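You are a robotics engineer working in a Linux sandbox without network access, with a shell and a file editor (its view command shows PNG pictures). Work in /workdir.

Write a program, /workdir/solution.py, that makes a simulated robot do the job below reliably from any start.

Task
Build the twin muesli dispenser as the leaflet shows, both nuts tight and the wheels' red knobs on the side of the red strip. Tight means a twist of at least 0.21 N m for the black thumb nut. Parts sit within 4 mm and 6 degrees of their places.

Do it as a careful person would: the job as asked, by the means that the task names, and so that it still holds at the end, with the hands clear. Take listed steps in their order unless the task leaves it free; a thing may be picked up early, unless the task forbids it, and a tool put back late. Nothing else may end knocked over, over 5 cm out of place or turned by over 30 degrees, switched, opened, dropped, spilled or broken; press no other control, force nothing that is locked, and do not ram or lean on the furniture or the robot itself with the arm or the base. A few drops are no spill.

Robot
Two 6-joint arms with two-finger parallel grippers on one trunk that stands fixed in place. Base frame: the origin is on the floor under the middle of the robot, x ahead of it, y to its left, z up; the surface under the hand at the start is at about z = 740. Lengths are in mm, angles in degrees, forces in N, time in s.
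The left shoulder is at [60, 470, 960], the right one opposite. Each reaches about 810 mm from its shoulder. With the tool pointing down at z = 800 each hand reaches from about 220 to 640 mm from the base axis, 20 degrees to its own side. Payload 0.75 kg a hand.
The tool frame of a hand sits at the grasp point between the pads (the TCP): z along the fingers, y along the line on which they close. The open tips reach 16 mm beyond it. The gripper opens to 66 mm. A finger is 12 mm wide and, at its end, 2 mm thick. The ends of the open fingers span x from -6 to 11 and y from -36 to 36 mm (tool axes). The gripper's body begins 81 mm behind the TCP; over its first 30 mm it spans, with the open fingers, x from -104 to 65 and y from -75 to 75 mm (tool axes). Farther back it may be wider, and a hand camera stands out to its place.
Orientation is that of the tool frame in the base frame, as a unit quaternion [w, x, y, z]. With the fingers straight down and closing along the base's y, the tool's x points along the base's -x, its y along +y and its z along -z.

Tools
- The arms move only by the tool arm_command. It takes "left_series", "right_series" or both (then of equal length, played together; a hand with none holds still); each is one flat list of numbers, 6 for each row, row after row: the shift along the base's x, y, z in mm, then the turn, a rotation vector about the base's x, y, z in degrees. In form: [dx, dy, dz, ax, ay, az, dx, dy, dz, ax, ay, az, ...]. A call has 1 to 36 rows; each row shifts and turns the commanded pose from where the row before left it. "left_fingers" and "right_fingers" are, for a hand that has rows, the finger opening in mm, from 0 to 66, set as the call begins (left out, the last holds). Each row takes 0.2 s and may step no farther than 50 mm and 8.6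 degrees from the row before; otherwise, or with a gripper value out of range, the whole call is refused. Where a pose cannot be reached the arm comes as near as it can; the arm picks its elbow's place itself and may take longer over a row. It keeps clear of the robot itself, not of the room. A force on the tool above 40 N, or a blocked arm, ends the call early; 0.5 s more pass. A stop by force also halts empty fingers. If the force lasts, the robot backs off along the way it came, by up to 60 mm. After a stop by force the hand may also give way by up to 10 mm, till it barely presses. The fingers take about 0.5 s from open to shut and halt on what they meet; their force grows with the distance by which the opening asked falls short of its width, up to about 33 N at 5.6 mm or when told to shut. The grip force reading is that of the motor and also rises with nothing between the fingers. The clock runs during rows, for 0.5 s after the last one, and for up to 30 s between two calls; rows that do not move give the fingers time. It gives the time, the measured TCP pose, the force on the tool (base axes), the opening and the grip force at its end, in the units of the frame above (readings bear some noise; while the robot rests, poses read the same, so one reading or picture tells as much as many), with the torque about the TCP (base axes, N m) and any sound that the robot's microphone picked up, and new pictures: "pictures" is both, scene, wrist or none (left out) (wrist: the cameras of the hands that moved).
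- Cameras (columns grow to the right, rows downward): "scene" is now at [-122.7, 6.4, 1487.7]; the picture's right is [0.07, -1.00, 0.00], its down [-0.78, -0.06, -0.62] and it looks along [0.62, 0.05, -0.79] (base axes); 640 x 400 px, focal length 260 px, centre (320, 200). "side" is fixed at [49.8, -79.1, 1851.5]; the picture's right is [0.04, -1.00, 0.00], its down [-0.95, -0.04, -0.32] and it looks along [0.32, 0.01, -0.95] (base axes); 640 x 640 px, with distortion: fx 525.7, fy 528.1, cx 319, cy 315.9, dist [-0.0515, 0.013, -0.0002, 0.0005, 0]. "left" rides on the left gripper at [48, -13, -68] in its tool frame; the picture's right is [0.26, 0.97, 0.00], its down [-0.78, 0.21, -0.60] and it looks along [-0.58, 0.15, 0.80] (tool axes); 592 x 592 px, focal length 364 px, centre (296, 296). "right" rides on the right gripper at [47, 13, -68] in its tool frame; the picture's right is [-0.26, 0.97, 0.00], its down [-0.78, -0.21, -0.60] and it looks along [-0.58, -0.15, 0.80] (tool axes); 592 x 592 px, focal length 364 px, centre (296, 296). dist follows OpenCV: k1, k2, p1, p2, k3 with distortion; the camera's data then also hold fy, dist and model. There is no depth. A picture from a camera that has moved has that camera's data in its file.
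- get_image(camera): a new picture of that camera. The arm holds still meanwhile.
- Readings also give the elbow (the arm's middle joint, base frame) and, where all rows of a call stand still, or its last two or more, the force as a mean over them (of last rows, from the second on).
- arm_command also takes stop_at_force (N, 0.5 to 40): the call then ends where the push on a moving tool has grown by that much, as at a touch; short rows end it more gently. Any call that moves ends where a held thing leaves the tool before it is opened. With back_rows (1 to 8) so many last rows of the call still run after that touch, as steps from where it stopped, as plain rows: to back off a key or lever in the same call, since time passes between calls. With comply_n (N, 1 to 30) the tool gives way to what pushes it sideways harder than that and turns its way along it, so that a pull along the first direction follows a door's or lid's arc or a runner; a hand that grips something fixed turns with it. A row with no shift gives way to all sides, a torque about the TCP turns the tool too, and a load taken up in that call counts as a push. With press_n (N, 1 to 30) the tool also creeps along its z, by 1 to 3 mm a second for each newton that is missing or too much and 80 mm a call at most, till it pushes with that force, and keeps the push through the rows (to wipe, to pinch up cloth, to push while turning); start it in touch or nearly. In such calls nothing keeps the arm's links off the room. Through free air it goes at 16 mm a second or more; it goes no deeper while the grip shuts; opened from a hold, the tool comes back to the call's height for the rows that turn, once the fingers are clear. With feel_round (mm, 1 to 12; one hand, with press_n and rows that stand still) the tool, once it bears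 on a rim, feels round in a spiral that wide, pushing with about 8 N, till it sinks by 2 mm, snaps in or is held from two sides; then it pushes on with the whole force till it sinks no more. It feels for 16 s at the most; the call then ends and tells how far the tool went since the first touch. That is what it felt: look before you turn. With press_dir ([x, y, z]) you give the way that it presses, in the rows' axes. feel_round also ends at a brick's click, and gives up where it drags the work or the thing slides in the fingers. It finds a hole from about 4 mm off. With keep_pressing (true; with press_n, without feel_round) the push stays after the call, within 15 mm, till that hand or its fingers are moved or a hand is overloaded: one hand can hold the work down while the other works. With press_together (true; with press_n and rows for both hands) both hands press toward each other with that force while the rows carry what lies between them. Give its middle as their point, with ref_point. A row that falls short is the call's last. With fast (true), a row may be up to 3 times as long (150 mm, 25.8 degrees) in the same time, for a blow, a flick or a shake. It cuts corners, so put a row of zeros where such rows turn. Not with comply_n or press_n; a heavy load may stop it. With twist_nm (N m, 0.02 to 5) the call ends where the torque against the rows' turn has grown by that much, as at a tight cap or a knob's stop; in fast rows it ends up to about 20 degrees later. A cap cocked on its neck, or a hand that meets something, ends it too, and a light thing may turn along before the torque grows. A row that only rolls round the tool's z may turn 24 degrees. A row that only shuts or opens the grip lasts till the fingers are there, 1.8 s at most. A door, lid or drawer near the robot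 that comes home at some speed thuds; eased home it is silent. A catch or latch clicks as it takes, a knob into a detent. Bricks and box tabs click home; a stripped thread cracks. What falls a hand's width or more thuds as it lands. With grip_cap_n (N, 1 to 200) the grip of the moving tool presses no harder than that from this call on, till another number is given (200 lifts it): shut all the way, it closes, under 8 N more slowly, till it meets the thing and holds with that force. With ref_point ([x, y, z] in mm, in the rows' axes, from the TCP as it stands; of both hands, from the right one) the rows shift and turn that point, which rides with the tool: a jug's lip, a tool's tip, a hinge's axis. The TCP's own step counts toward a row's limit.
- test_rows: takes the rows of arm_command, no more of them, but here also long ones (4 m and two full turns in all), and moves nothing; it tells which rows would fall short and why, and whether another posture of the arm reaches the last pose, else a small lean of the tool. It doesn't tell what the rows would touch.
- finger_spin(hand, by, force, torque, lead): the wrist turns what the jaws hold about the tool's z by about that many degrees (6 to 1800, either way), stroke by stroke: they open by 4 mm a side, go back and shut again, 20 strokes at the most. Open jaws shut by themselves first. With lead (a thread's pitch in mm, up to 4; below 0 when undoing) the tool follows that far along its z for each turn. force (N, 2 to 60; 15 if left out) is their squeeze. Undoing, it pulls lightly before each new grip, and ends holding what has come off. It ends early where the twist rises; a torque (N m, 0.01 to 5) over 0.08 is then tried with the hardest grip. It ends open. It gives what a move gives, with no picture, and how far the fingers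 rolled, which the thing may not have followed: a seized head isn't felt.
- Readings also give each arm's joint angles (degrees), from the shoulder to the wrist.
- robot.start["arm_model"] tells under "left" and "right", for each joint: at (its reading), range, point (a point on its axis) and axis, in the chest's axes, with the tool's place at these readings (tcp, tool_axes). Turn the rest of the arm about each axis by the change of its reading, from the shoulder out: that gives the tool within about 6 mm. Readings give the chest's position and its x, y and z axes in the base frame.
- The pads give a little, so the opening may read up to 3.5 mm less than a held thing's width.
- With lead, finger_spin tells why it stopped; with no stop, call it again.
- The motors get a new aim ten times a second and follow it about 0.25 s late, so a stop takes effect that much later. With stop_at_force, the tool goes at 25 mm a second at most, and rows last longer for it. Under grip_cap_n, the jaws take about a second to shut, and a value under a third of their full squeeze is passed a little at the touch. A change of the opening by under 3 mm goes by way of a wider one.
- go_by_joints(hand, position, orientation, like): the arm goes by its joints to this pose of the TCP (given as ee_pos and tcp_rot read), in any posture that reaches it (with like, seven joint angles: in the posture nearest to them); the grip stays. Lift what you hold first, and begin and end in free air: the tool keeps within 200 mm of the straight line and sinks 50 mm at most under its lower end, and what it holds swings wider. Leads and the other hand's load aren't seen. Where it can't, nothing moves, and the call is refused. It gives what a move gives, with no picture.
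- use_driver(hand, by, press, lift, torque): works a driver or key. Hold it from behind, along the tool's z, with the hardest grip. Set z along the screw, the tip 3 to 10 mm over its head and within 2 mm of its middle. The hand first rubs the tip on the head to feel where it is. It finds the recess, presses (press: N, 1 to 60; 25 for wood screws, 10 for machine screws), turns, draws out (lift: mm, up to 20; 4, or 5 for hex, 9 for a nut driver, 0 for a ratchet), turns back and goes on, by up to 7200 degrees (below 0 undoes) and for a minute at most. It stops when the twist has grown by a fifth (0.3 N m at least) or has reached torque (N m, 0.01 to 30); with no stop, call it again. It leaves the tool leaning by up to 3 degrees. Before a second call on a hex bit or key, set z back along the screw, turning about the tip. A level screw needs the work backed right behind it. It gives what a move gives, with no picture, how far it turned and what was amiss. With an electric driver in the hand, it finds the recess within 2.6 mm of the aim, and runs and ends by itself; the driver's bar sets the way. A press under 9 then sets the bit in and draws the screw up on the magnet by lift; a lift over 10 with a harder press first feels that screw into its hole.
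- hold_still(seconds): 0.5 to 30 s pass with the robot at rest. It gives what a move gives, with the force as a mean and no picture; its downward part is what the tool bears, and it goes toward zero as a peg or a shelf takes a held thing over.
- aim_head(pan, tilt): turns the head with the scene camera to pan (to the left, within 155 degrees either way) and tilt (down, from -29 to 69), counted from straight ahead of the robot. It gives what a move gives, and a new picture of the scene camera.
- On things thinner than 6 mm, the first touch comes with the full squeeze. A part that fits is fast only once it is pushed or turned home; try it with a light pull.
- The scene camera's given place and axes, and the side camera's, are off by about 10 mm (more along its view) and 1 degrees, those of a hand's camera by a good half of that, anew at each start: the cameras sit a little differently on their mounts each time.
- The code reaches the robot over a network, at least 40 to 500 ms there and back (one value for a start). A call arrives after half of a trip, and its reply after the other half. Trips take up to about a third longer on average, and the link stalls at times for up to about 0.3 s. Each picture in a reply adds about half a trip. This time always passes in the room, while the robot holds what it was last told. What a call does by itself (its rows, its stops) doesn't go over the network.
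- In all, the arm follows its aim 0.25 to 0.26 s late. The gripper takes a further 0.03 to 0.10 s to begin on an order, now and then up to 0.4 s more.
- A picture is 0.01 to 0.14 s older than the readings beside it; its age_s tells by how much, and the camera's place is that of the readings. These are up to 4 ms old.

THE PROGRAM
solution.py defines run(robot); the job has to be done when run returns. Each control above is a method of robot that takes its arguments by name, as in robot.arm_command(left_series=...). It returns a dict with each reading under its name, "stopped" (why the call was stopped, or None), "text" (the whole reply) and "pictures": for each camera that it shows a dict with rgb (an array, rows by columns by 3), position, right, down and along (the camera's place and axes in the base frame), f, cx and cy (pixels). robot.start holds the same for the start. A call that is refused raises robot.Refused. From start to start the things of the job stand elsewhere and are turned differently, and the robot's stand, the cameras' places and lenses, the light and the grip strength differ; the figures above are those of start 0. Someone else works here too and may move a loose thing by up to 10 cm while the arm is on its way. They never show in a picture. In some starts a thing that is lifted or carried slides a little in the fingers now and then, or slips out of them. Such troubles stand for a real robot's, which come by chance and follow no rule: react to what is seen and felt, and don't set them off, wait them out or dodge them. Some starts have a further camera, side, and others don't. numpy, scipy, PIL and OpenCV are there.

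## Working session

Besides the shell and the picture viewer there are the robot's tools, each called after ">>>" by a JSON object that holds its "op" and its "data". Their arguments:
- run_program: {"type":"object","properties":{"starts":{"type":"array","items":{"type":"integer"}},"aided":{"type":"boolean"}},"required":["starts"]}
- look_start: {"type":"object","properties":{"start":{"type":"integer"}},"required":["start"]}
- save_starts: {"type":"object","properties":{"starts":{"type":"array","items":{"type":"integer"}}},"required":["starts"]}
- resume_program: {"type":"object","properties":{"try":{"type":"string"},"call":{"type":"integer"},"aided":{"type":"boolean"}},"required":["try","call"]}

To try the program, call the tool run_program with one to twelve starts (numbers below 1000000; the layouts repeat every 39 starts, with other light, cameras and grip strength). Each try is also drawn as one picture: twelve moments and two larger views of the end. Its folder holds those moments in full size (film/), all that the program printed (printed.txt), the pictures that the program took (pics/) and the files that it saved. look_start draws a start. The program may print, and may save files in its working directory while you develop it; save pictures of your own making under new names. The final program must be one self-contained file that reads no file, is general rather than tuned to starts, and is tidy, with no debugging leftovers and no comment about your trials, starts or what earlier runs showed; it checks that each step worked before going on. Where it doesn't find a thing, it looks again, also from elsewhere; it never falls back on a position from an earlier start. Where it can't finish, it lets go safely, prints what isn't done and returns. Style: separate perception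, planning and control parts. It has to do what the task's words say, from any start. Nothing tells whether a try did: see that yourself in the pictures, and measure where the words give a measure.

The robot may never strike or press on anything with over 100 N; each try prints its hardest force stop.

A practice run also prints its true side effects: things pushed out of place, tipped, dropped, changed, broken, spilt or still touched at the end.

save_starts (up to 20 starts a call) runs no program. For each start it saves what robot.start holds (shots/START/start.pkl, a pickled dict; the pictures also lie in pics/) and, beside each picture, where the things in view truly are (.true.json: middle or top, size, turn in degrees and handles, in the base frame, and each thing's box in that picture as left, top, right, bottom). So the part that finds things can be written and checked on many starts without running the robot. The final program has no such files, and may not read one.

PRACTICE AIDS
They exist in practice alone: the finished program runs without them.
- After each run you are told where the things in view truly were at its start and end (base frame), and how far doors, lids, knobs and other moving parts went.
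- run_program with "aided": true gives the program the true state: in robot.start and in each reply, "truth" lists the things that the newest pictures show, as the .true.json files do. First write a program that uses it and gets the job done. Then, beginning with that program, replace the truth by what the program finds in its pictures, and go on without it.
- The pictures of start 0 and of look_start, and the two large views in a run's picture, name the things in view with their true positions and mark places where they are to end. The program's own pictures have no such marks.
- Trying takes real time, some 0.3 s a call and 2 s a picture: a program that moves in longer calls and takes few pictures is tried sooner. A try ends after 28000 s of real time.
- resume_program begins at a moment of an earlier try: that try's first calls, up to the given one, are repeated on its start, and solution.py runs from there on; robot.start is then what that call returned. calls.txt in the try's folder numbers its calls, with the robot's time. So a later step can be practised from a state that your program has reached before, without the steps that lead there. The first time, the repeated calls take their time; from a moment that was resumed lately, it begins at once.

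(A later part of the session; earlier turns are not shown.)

```bash
cd /workdir && cut -c1-260 runs/009_start22/log.txt | sed -n 1,175p
```

```text
[2 5s] TEXT arm_command  left joints allow a turn about the tool's z of: [160.0, -180.0] | stopped: None
[4 10s] TEXT arm_command  right joints allow a turn about the tool's z of: [180.0, -170.0] | stopped: None
[6 23s] TEXT arm_command  left joints allow a turn about the tool's z of: [170.0, -170.0] | stopped: None
[6 23s]  look l bas 0.80/765/7 yok 0.91/267/1 cup 0.74/112/3 hop 0.66/343/1 cha 0.83/226/10 pil 0.90/72/1 whe 0.84/60/0  F[ 2. -5.  2.] op 65.9 unsure ['cup', 'pillar', 'nut', 'nut', 'chamber', 'wheel', 'hopper', 'lid', 'lid'] 7.0s
[7 34s] TEXT arm_command  left joints allow a turn about the tool's z of: [170.0, -180.0] | stopped: None
[8 38s] TEXT arm_command  right joints allow a turn about the tool's z of: [180.0, -160.0] | stopped: None
[8 38s]  look r bas 0.85/771/2 yok 0.90/260/0 hop 0.64/154/1 cup 0.75/120/1 pil 0.95/79/1 cha 0.95/67/0 hop 0.79/308/2 cha 0.75/203/10 nut 0.83/80/0 nut 0.93/45/0  F[ 1.  1. -2.] op 66.1 unsure ['cup', 'pillar', 'wheel', 'lid', 'lid'] 3.7s
[9 46s] TEXT arm_command  right joints allow a turn about the tool's z of: [170.0, -170.0] | stopped: None
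[9 46s]  look r whe 0.88/112/1 lid 0.94/176/3 cup 0.78/116/6  F[-1.  0. -0.] op 66.1 unsure ['pillar', 'wheel', 'lid'] 0.6s
[10 49s] TEXT arm_command  right joints allow a turn about the tool's z of: [180.0, -170.0] | stopped: None
[11 51s] TEXT arm_command  left joints allow a turn about the tool's z of: [180.0, -170.0] | stopped: None
[11 51s]  look l hop 0.60/384/2 cha 0.88/240/0 cup 0.75/96/1 nut 0.88/29/1 whe 0.77/103/0  F[ 0. -0. -2.] op 65.9 unsure ['pillar', 'lid'] 1.0s
[12 58s] TEXT arm_command  left joints allow a turn about the tool's z of: [30.0, -310.0] | stopped: None
[12 58s]  look l cha 0.86/300/3 cup 0.79/45/0 bas 0.71/40/2 hop 0.92/14/0 pil 0.92/96/0  F[ 0.  0. -2.] op 65.9 unsure ['lid'] 0.9s
[13 62s] TEXT arm_command  left joints allow a turn about the tool's z of: [40.0, -300.0] | stopped: None
[13 62s]  look l bas 0.80/356/1 cha 0.83/261/3 yok 0.82/204/0 whe 0.81/183/0 cup 0.64/83/2 pil 0.94/93/1 cup 0.75/65/1 lid 0.78/34/0 hop 0.66/21/0 lid 0.91/172/2  F[-2. -0. -2.] op 65.9  1.2s
[14 68s] TEXT arm_command  left joints allow a turn about the tool's z of: [110.0, -230.0] | stopped: None
[14 68s]  look l bas 0.80/559/3 yok 0.80/290/1 cup 0.79/178/1 hop 0.70/192/1 cha 0.79/240/1 cup 0.70/97/4 lid 0.70/77/1 pil 0.97/29/1 nut 0.71/34/1  F[ 0. -0. -2.] op 65.9  0.9s
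[14 68s] PICK cup left [376.3 201.7 761.1] tilt 10 drop 0.0 q [-37.3  20.2 109.3  -8.9  41.8  62.5]
[15 71s] TEXT arm_command  left joints allow a turn about the tool's z of: [110.0, -240.0] | stopped: None
[15 71s]  look l bas 0.81/509/2 yok 0.86/282/1 cup 0.73/184/1 cha 0.70/249/1 hop 0.76/76/0 cup 0.52/102/0 lid 0.74/72/1 nut 0.71/35/0  togo[ -0.1  -5.4 -26.5  -0.1  -0.1   0.3] F[ 0. -1. -2.] op 65.9  0.3s
[16 73s] TEXT arm_command  left joints allow a turn about the tool's z of: [110.0, -240.0] | stopped: None
[16 73s]  look l bas 0.80/461/2 yok 0.92/266/1 cup 0.67/174/1 cha 0.70/158/0 hop 0.79/67/0 lid 0.79/71/0 nut 0.79/35/0  togo[-1.3  0.2 -0.3  0.1  0.2  0. ] F[ 2. -1. -2.] op 65.9  0.6s
[17 75s] TEXT arm_command  left joints allow a turn about the tool's z of: [110.0, -240.0] | stopped: None
[17 75s]  look l bas 0.79/460/2 yok 0.93/271/1 cup 0.66/174/1 cha 0.67/153/0 hop 0.79/66/0 lid 0.71/72/0 nut 0.78/35/0  togo[ 0.8 -1.2 -0.1 -0.  -0.1  0.1] F[ 1. -1. -1.] op 65.9  0.7s
[18 78s] TEXT arm_command  left joints allow a turn about the tool's z of: [110.0, -240.0] | stopped: None
[18 78s]  look l bas 0.79/464/2 yok 0.93/273/0 cup 0.67/173/1 cha 0.70/151/0 hop 0.76/66/0 lid 0.79/72/0 nut 0.78/35/0  togo[ 1.2 -0.7 -0.1 -0.2  0.  -0. ] F[-1.  1. -1.] op 65.9  0.6s
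[19 80s] TEXT arm_command  left joints allow a turn about the tool's z of: [110.0, -240.0] | stopped: None
[20 82s] TEXT arm_command  left joints allow a turn about the tool's z of: [110.0, -230.0] | stopped: None
[20 82s]  look l *cup 0.65/145/3 bas 0.80/452/1 yok 0.80/232/0 cha 0.66/203/1 hop 0.78/83/0 cup 0.68/102/2 lid 0.77/72/1 nut 0.75/35/0  inhand[-0.4 -0.1  0.3 -0.   0.2  0.1] true dz -0 tilt 0 F[ 2. -0. -2.] op 52.7  0.8s
[20 82s] PLACE cup [407.7  17.3 753.6]  cost 0.4
[21 89s] TEXT arm_command  left joints allow a turn about the tool's z of: [160.0, -180.0] | stopped: None
[21 89s]  look l *cup 0.68/143/0 bas 0.83/204/2 hop 0.74/361/1 cha 0.79/293/1 whe 0.66/70/1 nut 0.80/32/0 nut 0.88/30/0  off[-1.4 -0.1 23.4  0.3  0.  -0.4] inhand[-0.3 -0.1  0.3  0.   0.3  0.1] true dz -0 tilt 0 F[-3.  3. -1.] op 52.7  0.5s
[22 92s] TEXT arm_command  left joints allow a turn about the tool's z of: [160.0, -180.0] | stopped: None
[22 92s]  look l *cup 0.68/143/0 bas 0.84/207/2 cha 0.76/290/1 hop 0.75/212/0 whe 0.68/70/0 nut 0.81/22/0 nut 0.86/26/0  off[-1.1 -0.9 12.2 -0.2  0.2 -0. ] inhand[-0.3 -0.1  0.2  0.1  0.2  0.1] true dz 0 tilt 1 F[-3.  2. -2.] op 52.7  0.4s
[23 94s] TEXT arm_command  left joints allow a turn about the tool's z of: [160.0, -180.0] | stopped: None
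[23 94s]  look l *cup 0.67/143/0 bas 0.83/208/2 cha 0.75/288/1 hop 0.78/174/0 whe 0.68/73/1  off[-0.1  0.1  7.3  0.2  0.   0.2] inhand[-0.3 -0.1  0.2  0.   0.2  0.1] true dz 0 tilt 0 F[-1. -0. -1.] op 52.7  0.2s
[24 96s] TEXT arm_command  left joints allow a turn about the tool's z of: [160.0, -180.0] | stopped: None
[24 96s]  look l *cup 0.69/143/1 bas 0.84/218/1 cha 0.73/288/3 hop 0.75/155/0 whe 0.66/73/0 nut 0.84/21/0  off[ 0.  -0.1  0.5  0.1 -0.  -0.3] inhand[-0.3 -0.1  0.2  0.   0.5  0.1] true dz -0 tilt 0 F[-3.  2. -1.] op 52.7  0.3s
[25 98s] TEXT arm_command  left joints allow a turn about the tool's z of: [160.0, -180.0] | stopped: None
[25 98s]  look l *cup 0.66/142/7 bas 0.83/217/3 cha 0.74/288/1 hop 0.76/156/0 whe 0.63/73/0  off[ 0.5 -1.5 -0.2 -0.1 -0.1  0.1] inhand[-0.3 -0.1  0.   0.   0.8  0.1] true dz 1 tilt 0 F[ 4. -6.  0.] op 52.4  0.3s
[26 99s] TEXT arm_command  left joints allow a turn about the tool's z of: [160.0, -180.0] | stopped: None
[27 102s] TEXT arm_command  left joints allow a turn about the tool's z of: [160.0, -180.0] | stopped: None
[27 102s]  look l bas 0.82/380/1 hop 0.71/357/0 cha 0.81/294/1 cup 0.72/180/1 yok 0.94/44/0 whe 0.72/63/0 nut 0.87/37/0 pil 0.96/44/0 nut 0.85/40/0  F[-3.  4. -2.] op 66.0  0.8s
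[27 102s] PLACED cup [ 0.4 -1.1  0.6 -0.1 -0.1 -0.1]
[28 108s] TEXT arm_command  left joints allow a turn about the tool's z of: [160.0, -180.0] | stopped: None
[29 112s] TEXT arm_command  right joints allow a turn about the tool's z of: [170.0, -170.0] | stopped: None
[29 112s]  look r bas 0.86/257/1 hop 0.77/219/1 cha 0.77/209/2 cup 0.76/144/3 nut 0.84/85/1 pil 0.97/34/0 nut 0.89/53/0  F[-0. -0. -0.] op 66.1  0.5s
[29 112s] PICK cup right [ 306.8 -291.9  761.3] tilt -0 drop 0.0 q [ 35.    7.2 128.8   0.9  41.8  -1.5]
[30 115s] TEXT arm_command  right joints allow a turn about the tool's z of: [170.0, -170.0] | stopped: None
[30 115s]  look r bas 0.88/253/1 cup 0.76/165/1 hop 0.78/195/0 cha 0.76/105/0 nut 0.79/87/1 nut 0.88/55/1 pil 0.98/39/0  togo[  0.4  -0.7 -27.7  -0.1  -0.    0.1] F[ 1.  1. -1.] op 66.1  0.4s
[31 118s] TEXT arm_command  right joints allow a turn about the tool's z of: [170.0, -170.0] | stopped: None
[31 118s]  look r bas 0.87/225/2 cup 0.70/166/2 hop 0.79/178/0 nut 0.81/87/1 cha 0.70/61/0  togo[ 0.3  0.5 -0.3  0.2 -0.1 -0.1] F[-1. -0. -2.] op 66.1  0.5s
[32 120s] TEXT arm_command  right joints allow a turn about the tool's z of: [170.0, -170.0] | stopped: None
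[33 122s] TEXT arm_command  right joints allow a turn about the tool's z of: [170.0, -170.0] | stopped: None
[33 122s]  look r *cup 0.73/146/1 bas 0.87/179/1 hop 0.77/183/0 cha 0.75/115/0 nut 0.79/61/0 nut 0.88/56/0 pil 0.98/43/0  inhand[-0.3  0.1  0.4  0.   0.1 -0.1] true dz -0 tilt 0 F[-1. -0. -0.] op 52.9  0.6s
[33 122s] PLACE cup [411.2 -82.9 753.6]  cost 0.3
[34 128s] TEXT arm_command  right joints allow a turn about the tool's z of: [170.0, -170.0] | stopped: None
[34 128s]  look r *cup 0.76/146/0 bas 0.80/179/2 pil 0.96/121/0 cup 0.71/56/2 nut 0.81/79/0 cha 0.63/23/0 hop 0.91/20/0  off[-0.7  0.9 22.9 -0.   0.   0.2] inhand[-0.3  0.1  0.4  0.   0.1 -0.1] true dz 0 tilt 0 F[ 0.  0. -2.] op 52.9  0.7s
[35 131s] TEXT arm_command  right joints allow a turn about the tool's z of: [170.0, -170.0] | stopped: None
[35 131s]  look r *cup 0.74/146/0 bas 0.80/174/1 pil 0.97/102/1 cup 0.69/55/0 nut 0.84/80/0 cha 0.84/16/0  off[-1.1 -0.3 13.2 -0.2  0.  -0.1] inhand[-0.3  0.1  0.4  0.   0.1 -0.1] true dz 0 tilt 0 F[ 0.  0. -0.] op 52.9  0.2s
[36 133s] TEXT arm_command  right joints allow a turn about the tool's z of: [170.0, -170.0] | stopped: None
[36 133s]  look r *cup 0.73/146/0 bas 0.81/168/1 pil 0.98/78/0 cup 0.71/52/0 nut 0.83/80/0 cha 0.82/14/0  off[ 0.2  0.2  8.3  0.  -0.3 -0.1] inhand[-0.3  0.1  0.4  0.1  0.1 -0.1] true dz 0 tilt 0 F[ 2.  2. -1.] op 52.9  0.4s
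[37 135s] TEXT arm_command  right joints allow a turn about the tool's z of: [170.0, -170.0] | stopped: None
[37 135s]  look r *cup 0.73/147/2 bas 0.80/157/3 pil 0.97/72/1 cup 0.71/49/0 nut 0.82/80/0  off[ 0.9  0.6  0.4  0.1 -0.1 -0.2] inhand[-0.3  0.1  0.4  0.   0.3 -0.1] true dz 1 tilt 0 F[-4. -3. -1.] op 52.9  0.2s
[38 137s] TEXT arm_command  right joints allow a turn about the tool's z of: [170.0, -170.0] | stopped: None
[38 137s]  look r *cup 0.73/147/1 bas 0.80/158/2 pil 0.97/72/0 nut 0.81/80/0  off[ 1.3  0.7 -0.1 -0.  -0.2  0.1] inhand[-0.2  0.1  0.3  0.1  0.5 -0.1] true dz 0 tilt 0 F[-1. -1.  0.] op 52.7  0.4s
[39 139s] TEXT arm_command  right joints allow a turn about the tool's z of: [170.0, -170.0] | stopped: None
[40 141s] TEXT arm_command  right joints allow a turn about the tool's z of: [170.0, -170.0] | stopped: None
[40 141s]  look r bas 0.86/265/0 cup 0.78/141/0 pil 0.96/120/0 hop 0.84/122/0 nut 0.86/75/0 cha 0.91/34/0 whe 0.68/46/1 yok 0.98/26/0  F[-3. -4. -1.] op 66.1  0.6s
[40 141s] PLACED cup [ 1.4  0.6 -0.1  0.2 -0.4  0.2]
[41 147s] TEXT arm_command  right joints allow a turn about the tool's z of: [180.0, -170.0] | stopped: None
[42 150s] TEXT arm_command  left joints allow a turn about the tool's z of: [170.0, -170.0] | stopped: None
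[42 150s]  look l hop 0.61/489/2 cha 0.89/175/1 pil 0.78/94/1 lid 0.90/73/0 whe 0.87/28/1  F[-3.  0. -2.] op 44.1  0.8s
[42 150s] PICK pillar left [303.6 388.7 780. ] tilt -0 drop 0.0 q [-19.7  -5.3 135.9   2.3  46.3   2.3]
[43 153s] TEXT arm_command  left joints allow a turn about the tool's z of: [170.0, -170.0] | stopped: None
[43 153s]  look l hop 0.64/366/0 cha 0.89/175/1 pil 0.74/104/0 lid 0.88/67/0  togo[ -1.    1.4 -28.    0.2   0.1   0.5] F[-1. -0.  0.] op 44.1  0.3s
[44 156s] TEXT arm_command  left joints allow a turn about the tool's z of: [170.0, -170.0] | stopped: None
[44 156s]  look l hop 0.70/216/0 cha 0.85/166/1 pil 0.76/115/1 lid 0.88/40/0  togo[ 1.2 -0.6  0.6 -0.  -0.2 -0.2] F[ 1. -0. -1.] op 44.1  0.4s
[45 158s] TEXT arm_command  left joints allow a turn about the tool's z of: [170.0, -170.0] | stopped: None
[45 158s]  look l hop 0.71/218/1 cha 0.86/165/1 pil 0.74/114/1 lid 0.90/47/0  togo[-1.5 -0.1 -0.3 -0.   0.3 -0.1] F[ 2. -1. -1.] op 44.1  0.3s
[46 159s] TEXT arm_command  left joints allow a turn about the tool's z of: [170.0, -170.0] | stopped: None
[46 159s]  look l hop 0.71/215/0 cha 0.86/166/1 pil 0.76/115/1 lid 0.86/41/0  togo[ 1.2 -0.8  0.1 -0.1 -0.2 -0.2] F[1. 0. 0.] op 44.1  0.3s
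[47 161s] TEXT arm_command  left joints allow a turn about the tool's z of: [170.0, -170.0] | stopped: None
[48 163s] TEXT arm_command  left joints allow a turn about the tool's z of: [170.0, -170.0] | stopped: None
[48 163s]  look l *pil 0.89/78/1 hop 0.64/351/0 cha 0.93/71/0 lid 0.89/63/0  inhand[-1.  -0.  -0.3  0.1 -0.4  0. ] true dz -0 tilt 0 F[-1.  0. -2.] op 21.8  0.9s
[48 163s] PLACE pillar [404.2 101.9 753.6]  cost 0.2
[49 170s] TEXT arm_command  left joints allow a turn about the tool's z of: [170.0, -170.0] | stopped: None
[49 170s]  look l *pil 0.81/79/0 bas 0.73/275/2 yok 0.53/133/1 cup 0.67/107/2 cha 0.82/90/1 pil 0.91/65/0  off[  1.   -1.5 127.9  -0.1  -0.7   0.5] inhand[-0.9 -0.  -0.4  0.  -0.5  0. ] true dz -1 tilt 0 F[ 6. -6.  1.] op 21.8  0.5s
[50 172s] TEXT arm_command  left joints allow a turn about the tool's z of: [170.0, -170.0] | stopped: None
[50 172s]  look l *pil 0.84/79/0 bas 0.71/250/3 yok 0.53/140/1 cup 0.68/89/1 cha 0.86/102/1 pil 0.90/76/0  off[ -1.1   1.6 117.    0.2  -0.1  -0.2] inhand[-0.9 -0.1 -0.5  0.  -0.5  0. ] true dz -1 tilt 1 F[-3.  3. -2.] op 21.8  0.3s
[51 174s] TEXT arm_command  left joints allow a turn about the tool's z of: [170.0, -170.0] | stopped: None
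[51 174s]  look l *pil 0.84/79/0 bas 0.70/252/2 yok 0.51/127/1 cup 0.71/90/0 pil 0.90/78/0 cha 0.84/101/0  off[  0.6   0.5 112.2   0.   -0.1   0.1] inhand[-0.8 -0.1 -0.5 -0.  -0.6  0. ] true dz -1 tilt 1 F[ 2. -0. -0.] op 21.8  0.3s
[52 176s] TEXT arm_command  left joints allow a turn about the tool's z of: [170.0, -170.0] | stopped: None
[52 176s]  look l *pil 0.84/79/0 bas 0.70/254/2 yok 0.52/127/0 cup 0.69/90/0 cha 0.85/101/0 pil 0.90/77/0  off[  1.   -0.8 112.2  -0.2  -0.2  -0.2] inhand[-0.8 -0.1 -0.6 -0.  -0.6  0. ] true dz -1 tilt 0 F[ 2. -2. -1.] op 21.8  0.4s
[53 178s] TEXT arm_command  left joints allow a turn about the tool's z of: [170.0, -170.0] | stopped: None
[53 178s]  look l *pil 0.88/79/0 bas 0.70/241/0 yok 0.53/134/1 cup 0.66/83/0 cha 0.85/101/1 pil 0.91/87/0  off[ -1.3   1.7 109.8   0.3   0.3   0.3] inhand[-0.8 -0.1 -0.6 -0.  -0.6  0. ] true dz -0 tilt 1 F[-3.  3. -2.] op 21.8  0.3s
[54 180s] TEXT arm_command  left joints allow a turn about the tool's z of: [170.0, -170.0] | stopped: None
[54 180s]  look l *pil 0.85/79/0 bas 0.70/253/1 yok 0.52/128/0 cup 0.73/90/0 cha 0.82/102/0 pil 0.91/78/0  off[  0.7  -0.4 112.   -0.1  -0.1  -0.1] inhand[-0.8 -0.1 -0.6 -0.  -0.6  0. ] true dz -1 tilt 1 F[ 4. -5.  1.] op 21.8  0.4s
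[55 182s] TEXT arm_command  left joints allow a turn about the tool's z of: [170.0, -170.0] | stopped: None
[55 182s]  look l *pil 0.86/79/0 bas 0.70/254/4 yok 0.56/127/0 cup 0.73/91/0 cha 0.82/106/0 pil 0.91/81/0  off[  0.9  -0.9 111.1  -0.2  -0.2  -0.1] inhand[-0.7 -0.1 -0.6 -0.  -0.6  0. ] true dz -1 tilt 0 F[ 2. -2. -1.] op 21.8  0.4s
[56 184s] TEXT arm_command  left joints allow a turn about the tool's z of: [170.0, -170.0] | stopped: None
[56 184s]  look l *pil 0.83/81/0 bas 0.71/258/1 cup 0.69/99/0 cha 0.82/104/0 pil 0.91/75/0  off[  1.5  -1.1 109.    0.9   0.8  -0. ] inhand[-0.8 -0.1 -0.7  0.   1.7 -0. ] true dz -1 tilt 2 F[ 5. -7.  8.] op 21.8  0.6s
[57 186s] TEXT arm_command  left joints allow a turn about the tool's z of: [170.0, -170.0] | stopped: None
[57 186s]  look l *pil 0.82/82/0 bas 0.72/274/1 yok 0.50/118/0 cup 0.69/107/0 cha 0.83/97/0 pil 0.92/68/0  off[  0.4  -0.1 116.7   0.   -0.    0. ] inhand[-0.8 -0.1 -0.8  0.   1.7 -0. ] true dz -1 tilt 1 F[ 3. -5.  0.] op 21.8  0.3s
[58 188s] TEXT arm_command  left joints allow a turn about the tool's z of: [170.0, -170.0] | stopped: None
[58 188s]  look l *pil 0.81/82/0 bas 0.70/268/3 cup 0.70/103/0 cha 0.84/98/0 pil 0.91/72/0  off[ -0.3   0.1 111.4  -0.   -0.1   0.1] inhand[-0.8 -0.1 -0.8  0.   1.7 -0. ] true dz -1 tilt 1 F[ 1. -2. -1.] op 21.8  0.3s
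[59 190s] TEXT arm_command  left joints allow a turn about the tool's z of: [170.0, -170.0] | stopped: None
[59 190s]  look l *pil 0.81/82/0 bas 0.70/268/1 cup 0.67/103/0 cha 0.84/97/0 pil 0.92/72/0  off[ -0.3   0.2 111.5  -0.   -0.1   0.1] inhand[-0.8 -0.1 -0.8  0.   1.7 -0. ] true dz -1 tilt 1 F[ 4. -4.  0.] op 21.8  0.3s
[60 193s] TEXT arm_command  left joints allow a turn about the tool's z of: [170.0, -170.0] | stopped: None
[60 193s]  look l *pil 0.84/82/0 bas 0.70/254/1 yok 0.51/109/1 cup 0.65/95/0 cha 0.83/102/0 pil 0.91/80/0  off[ -0.2  -0.  101.2   0.    0.    0. ] inhand[-0.8 -0.1 -0.8  0.   1.7 -0. ] true dz -1 tilt 1 F[ 4. -4. -0.] op 21.8  0.6s
[61 198s] TEXT arm_command  left joints allow a turn about the tool's z of: [170.0, -170.0] | stopped: None
[61 198s]  look l *pil 0.82/72/2 bas 0.73/155/4 pil 0.90/117/1 cha 0.81/122/1 nut 0.79/32/0 yok 0.98/17/0  off[-0.3  0.2  0.9  0.1  0.3  0. ] inhand[-0.7 -0.1 -0.8 -0.   2.   0. ] true dz -0 tilt 1 F[-4.  4.  3.] op 21.8  0.6s
[62 200s] TEXT arm_command  left joints allow a turn about the tool's z of: [170.0, -170.0] | stopped: None
[63 203s] TEXT arm_command  left joints allow a turn about the tool's z of: [170.0, -170.0] | stopped: None
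[63 203s]  look l bas 0.70/281/2 cha 0.83/298/0 hop 0.72/172/1 pil 0.86/87/1 yok 0.91/69/0 pil 0.90/109/1 nut 0.88/71/1  F[-3.  2. -2.] op 44.6  0.8s
[63 203s] PLACED pillar [-0.5  0.7  1.2 -0.  -0.5  0. ]
[64 209s] TEXT arm_command  left joints allow a turn about the tool's z of: [170.0, -180.0] | stopped: None
[65 214s] TEXT arm_command  right joints allow a turn about the tool's z of: [160.0, -180.0] | stopped: None
[65 214s]  look r pil 0.93/122/1 nut 0.80/94/2  F[ 3.  4. -0.] op 44.1  0.3s
[65 214s] PICK pillar right [545.2 -13.5 780. ] tilt 30 drop 0.0 q [43.5 44.2 64.1 -2.  39.7  8.5]
[66 216s] TEXT arm_command  right joints allow a turn about the tool's z of: [160.0, -180.0] | stopped: None
[66 216s]  look r pil 0.90/122/2 nut 0.77/95/2  togo[  9.9   8.9 -25.1  -0.    0.2   0. ] F[ 2.  2. -1.] op 44.1  0.5s
[67 219s] TEXT arm_command  right joints allow a turn about the tool's z of: [160.0, -180.0] | stopped: None
[67 219s]  look r pil 0.88/122/2 nut 0.74/94/1  togo[-0.2  1.   3.8  0.1 -0.  -0.2] F[-1. -2. -2.] op 44.1  0.6s
[68 221s] TEXT arm_command  right joints allow a turn about the tool's z of: [160.0, -180.0] | stopped: None
[68 221s]  look r pil 0.84/122/1 nut 0.74/94/2  togo[-1.  -0.2 -4.  -0.1  0.2 -0.1] F[1. 2. 0.] op 44.1  0.1s
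[69 223s] TEXT arm_command  right joints allow a turn about the tool's z of: [160.0, -180.0] | stopped: None
[69 223s]  look r pil 0.86/122/3 nut 0.75/94/0  togo[ 0.7 -0.5  0.6 -0.1 -0.   0.1] F[ 3.  4. -1.] op 44.1  0.1s
[70 224s] TEXT arm_command  right joints allow a turn about the tool's z of: [160.0, -180.0] | stopped: None
[71 227s] TEXT arm_command  right joints allow a turn about the tool's z of: [160.0, -180.0] | stopped: None
[71 227s]  look r *pil 0.92/99/2 nut 0.74/94/0  inhand[-0.4 -0.  -0.2  0.3  0.1 -0.3] true dz 0 tilt 0 F[ 2.  1. -3.] op 22.8  0.2s
[71 227s] PLACE pillar [ 413.8 -168.4  753.7]  cost 2.7
[72 231s] TEXT arm_command  right joints allow a turn about the tool's z of: [100.0, -250.0] | stopped: None
[72 231s]  look r *pil 0.91/99/0 hop 0.77/180/1 cha 0.88/269/1 nut 0.80/92/1 whe 0.86/93/0 bas 0.84/19/0  off[ -0.    0.4 128.4   0.3   0.2  -0.1] inhand[-0.4 -0.  -0.2  0.3  0.1 -0.3] true dz -0 tilt 0 F[-0.  1. -0.] op 22.8  0.3s
[73 233s] TEXT arm_command  right joints allow a turn about the tool's z of: [90.0, -250.0] | stopped: None
[73 233s]  look r *pil 0.91/99/0 hop 0.81/155/1 cha 0.88/269/1 nut 0.79/92/0 whe 0.85/93/0 bas 0.86/18/0  off[ -0.8   0.2 116.1   0.2   0.2  -0.2] inhand[-0.4 -0.  -0.2  0.3  0.2 -0.3] true dz 0 tilt 0 F[-0. -1.  0.] op 22.8  0.2s
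[74 235s] TEXT arm_command  right joints allow a turn about the tool's z of: [90.0, -250.0] | stopped: None
[74 235s]  look r *pil 0.91/99/0 hop 0.80/153/1 cha 0.89/261/1 nut 0.79/92/0 whe 0.88/95/0 bas 0.84/18/0  off[  0.1   1.6 112.4   0.   -0.3   0.1] inhand[-0.4 -0.  -0.2  0.3  0.2 -0.3] true dz -0 tilt 0 F[2. 3. 2.] op 22.8  0.3s
[75 237s] TEXT arm_command  right joints allow a turn about the tool's z of: [90.0, -250.0] | stopped: None
[75 237s]  look r *pil 0.91/99/0 hop 0.80/141/1 cha 0.88/270/1 nut 0.80/92/1 whe 0.86/96/0 bas 0.84/18/0  off[  0.8  -1.1 110.9  -0.   -0.1  -0.1] inhand[-0.4 -0.  -0.2  0.3  0.2 -0.3] true dz 0 tilt 0 F[ 1.  1. -1.] op 22.8  0.4s
[76 239s] TEXT arm_command  right joints allow a turn about the tool's z of: [90.0, -250.0] | stopped: None
[76 239s]  look r *pil 0.91/99/0 hop 0.81/125/0 cha 0.88/265/0 nut 0.78/92/0 whe 0.87/92/0 bas 0.84/19/0  off[ -1.   -1.3 110.5  -0.3   0.2   0.1] inhand[-0.4 -0.  -0.2  0.3  0.2 -0.3] true dz 1 tilt 0 F[ 1.  0. -0.] op 22.8  0.5s
[77 241s] TEXT arm_command  right joints allow a turn about the tool's z of: [90.0, -250.0] | stopped: None
[77 241s]  look r *pil 0.90/99/0 hop 0.80/131/0 cha 0.89/266/0 nut 0.80/92/0 whe 0.88/92/0 bas 0.87/20/0  off[ -0.6  -0.4 110.5  -0.1   0.1  -0. ] inhand[-0.4 -0.  -0.2  0.3  0.2 -0.3] true dz 1 tilt 0 F[ 1. -1. -1.] op 22.8  0.5s
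[78 243s] TEXT arm_command  right joints allow a turn about the tool's z of: [90.0, -250.0] | stopped: None
[78 243s]  look r *pil 0.90/99/0 hop 0.80/137/0 cha 0.89/263/1 nut 0.81/92/0 whe 0.86/94/0 bas 0.84/19/0  off[ -0.   -0.2 110.7  -0.    0.    0. ] inhand[-0.4 -0.  -0.2  0.3  0.2 -0.3] true dz 1 tilt 0 F[-2. -3. -1.] op 22.8  0.4s
[79 245s] TEXT arm_command  right joints allow a turn about the tool's z of: [90.0, -250.0] | stopped: None
[79 245s]  look r *pil 0.91/99/0 hop 0.77/115/0 cha 0.88/244/0 nut 0.81/91/0 whe 0.86/91/0 bas 0.91/22/0  off[  0.4   0.8 101.5   0.1   0.   -0.1] inhand[-0.4 -0.  -0.2  0.3  0.2 -0.3] true dz -0 tilt 0 F[2. 4. 0.] op 22.8  0.5s
[80 251s] TEXT arm_command  right joints allow a turn about the tool's z of: [80.0, -270.0] | stopped: None
[80 251s]  look r *pil 0.83/89/5 hop 0.94/61/0 bas 0.81/63/2 nut 0.79/91/0 cha 0.82/58/0  off[ 0.3 -0.1  0.2  0.   0.3 -0.2] inhand[-0.4 -0.1 -0.2  0.4  0.5 -0.3] true dz 0 tilt 1 F[ 0. -1.  1.] op 22.8  0.8s
[81 253s] TEXT arm_command  right joints allow a turn about the tool's z of: [80.0, -270.0] | stopped: None
[82 256s] TEXT arm_command  right joints allow a turn about the tool's z of: [80.0, -260.0] | stopped: None
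[82 256s]  look r hop 0.72/399/1 bas 0.89/65/1 pil 0.92/115/2 cha 0.86/150/1 nut 0.86/87/0  F[ 3.  4. -1.] op 43.7  0.6s
[82 256s] PLACED pillar [ 0.   0.6  0.  -0.1 -0.7 -0.1]
[83 262s] TEXT arm_command  right joints allow a turn about the tool's z of: [200.0, -140.0] | stopped: None
[83 262s]  look r bas 0.86/207/4 yok 0.93/249/5 cha 0.79/248/2 hop 0.85/78/1 whe 0.53/98/2 lid 0.79/22/0  F[ 0.  1. -1.] op 65.7  0.7s
[83 262s] PICK yoke right [292.8 -31.1 744.8] tilt 10 drop 0.0 q [ 59.3  32.1  92.4   7.3  44.4 -30.3]
[84 265s] TEXT arm_command  right joints allow a turn about the tool's z of: [200.0, -140.0] | stopped: None
[84 265s]  look r yok 0.92/248/2 bas 0.90/128/0 cha 0.71/159/0 hop 0.82/66/0 whe 0.51/107/0 lid 0.75/21/0  togo[  0.1   4.1 -27.7  -0.1   0.2   0.1] F[ 0.  1. -1.] op 65.7  0.6s
[85 268s] TEXT arm_command  right joints allow a turn about the tool's z of: [200.0, -140.0] | stopped: None
[85 268s]  look r yok 0.92/241/1 bas 0.88/92/1 hop 0.85/60/0 cha 0.66/92/0 lid 0.70/22/0 whe 0.58/60/0  togo[ 0.1  1.5  0.   0.3 -0.1  0.2] F[ 0. -2. -1.] op 65.7  0.6s
[86 270s] TEXT arm_command  right joints allow a turn about the tool's z of: [200.0, -140.0] | stopped: None
[86 270s]  look r yok 0.92/239/1 bas 0.87/89/1 hop 0.85/63/0 cha 0.67/94/0 lid 0.73/22/0 whe 0.57/70/0  togo[ 0.4 -0.5 -0.1 -0.1 -0.1  0.1] F[0. 0. 0.] op 65.7  0.4s
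[87 272s] TEXT arm_command  right joints allow a turn about the tool's z of: [200.0, -140.0] | stopped: None
[88 275s] TEXT arm_command  right joints allow a turn about the tool's z of: [200.0, -140.0] | stopped: None
[88 275s]  look r *yok 0.90/232/1 bas 0.87/122/1 cha 0.77/204/1 hop 0.81/72/0 whe 0.54/109/1 lid 0.76/21/0  inhand[ 1.2  0.  -0.1  0.1  0.1 -0.2] true dz 1 tilt 0 F[ 1.  2. -3.] op 57.5  0.5s
[88 275s] PLACE yoke [409.3 -33.6 833.6]  cost 0.3
[89 280s] TEXT arm_command  right joints allow a turn about the tool's z of: [210.0, -130.0] | stopped: None
[89 280s]  look r *yok 0.92/232/0 bas 0.93/16/0 hop 0.78/296/1 pil 0.81/44/1 nut 0.82/75/1  off[-1.6 -0.3 47.4  0.   0.3  0.4] inhand[ 1.1 -0.  -0.   0.2  0.1 -0.2] true dz -0 tilt 1 F[-1. -2. -1.] op 57.5  0.4s
[90 282s] TEXT arm_command  right joints allow a turn about the tool's z of: [210.0, -130.0] | stopped: None
[90 282s]  look r *yok 0.93/232/0 bas 0.96/12/2 hop 0.78/305/2 pil 0.90/23/1 whe 0.52/95/1 nut 0.86/84/1  off[ 0.1  0.  36.  -0.1  0.1 -0.1] inhand[ 1.  -0.   0.   0.2  0.1 -0.2] true dz 0 tilt 0 F[ 3.  4. -0.] op 57.5  0.3s
[91 284s] TEXT arm_command  right joints allow a turn about the tool's z of: [210.0, -130.0] | stopped: None
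[91 284s]  look r *yok 0.93/232/0 hop 0.78/309/4 cha 0.75/30/0 pil 0.99/20/0 whe 0.54/95/1 nut 0.85/85/2  off[ 1.   1.1 31.3  0.2 -0.1  0.1] inhand[ 1.  -0.   0.   0.2  0.1 -0.2] true dz 0 tilt 0 F[ 4.  4. -1.] op 57.5  0.3s
[92 286s] TEXT arm_command  right joints allow a turn about the tool's z of: [210.0, -130.0] | stopped: None
```

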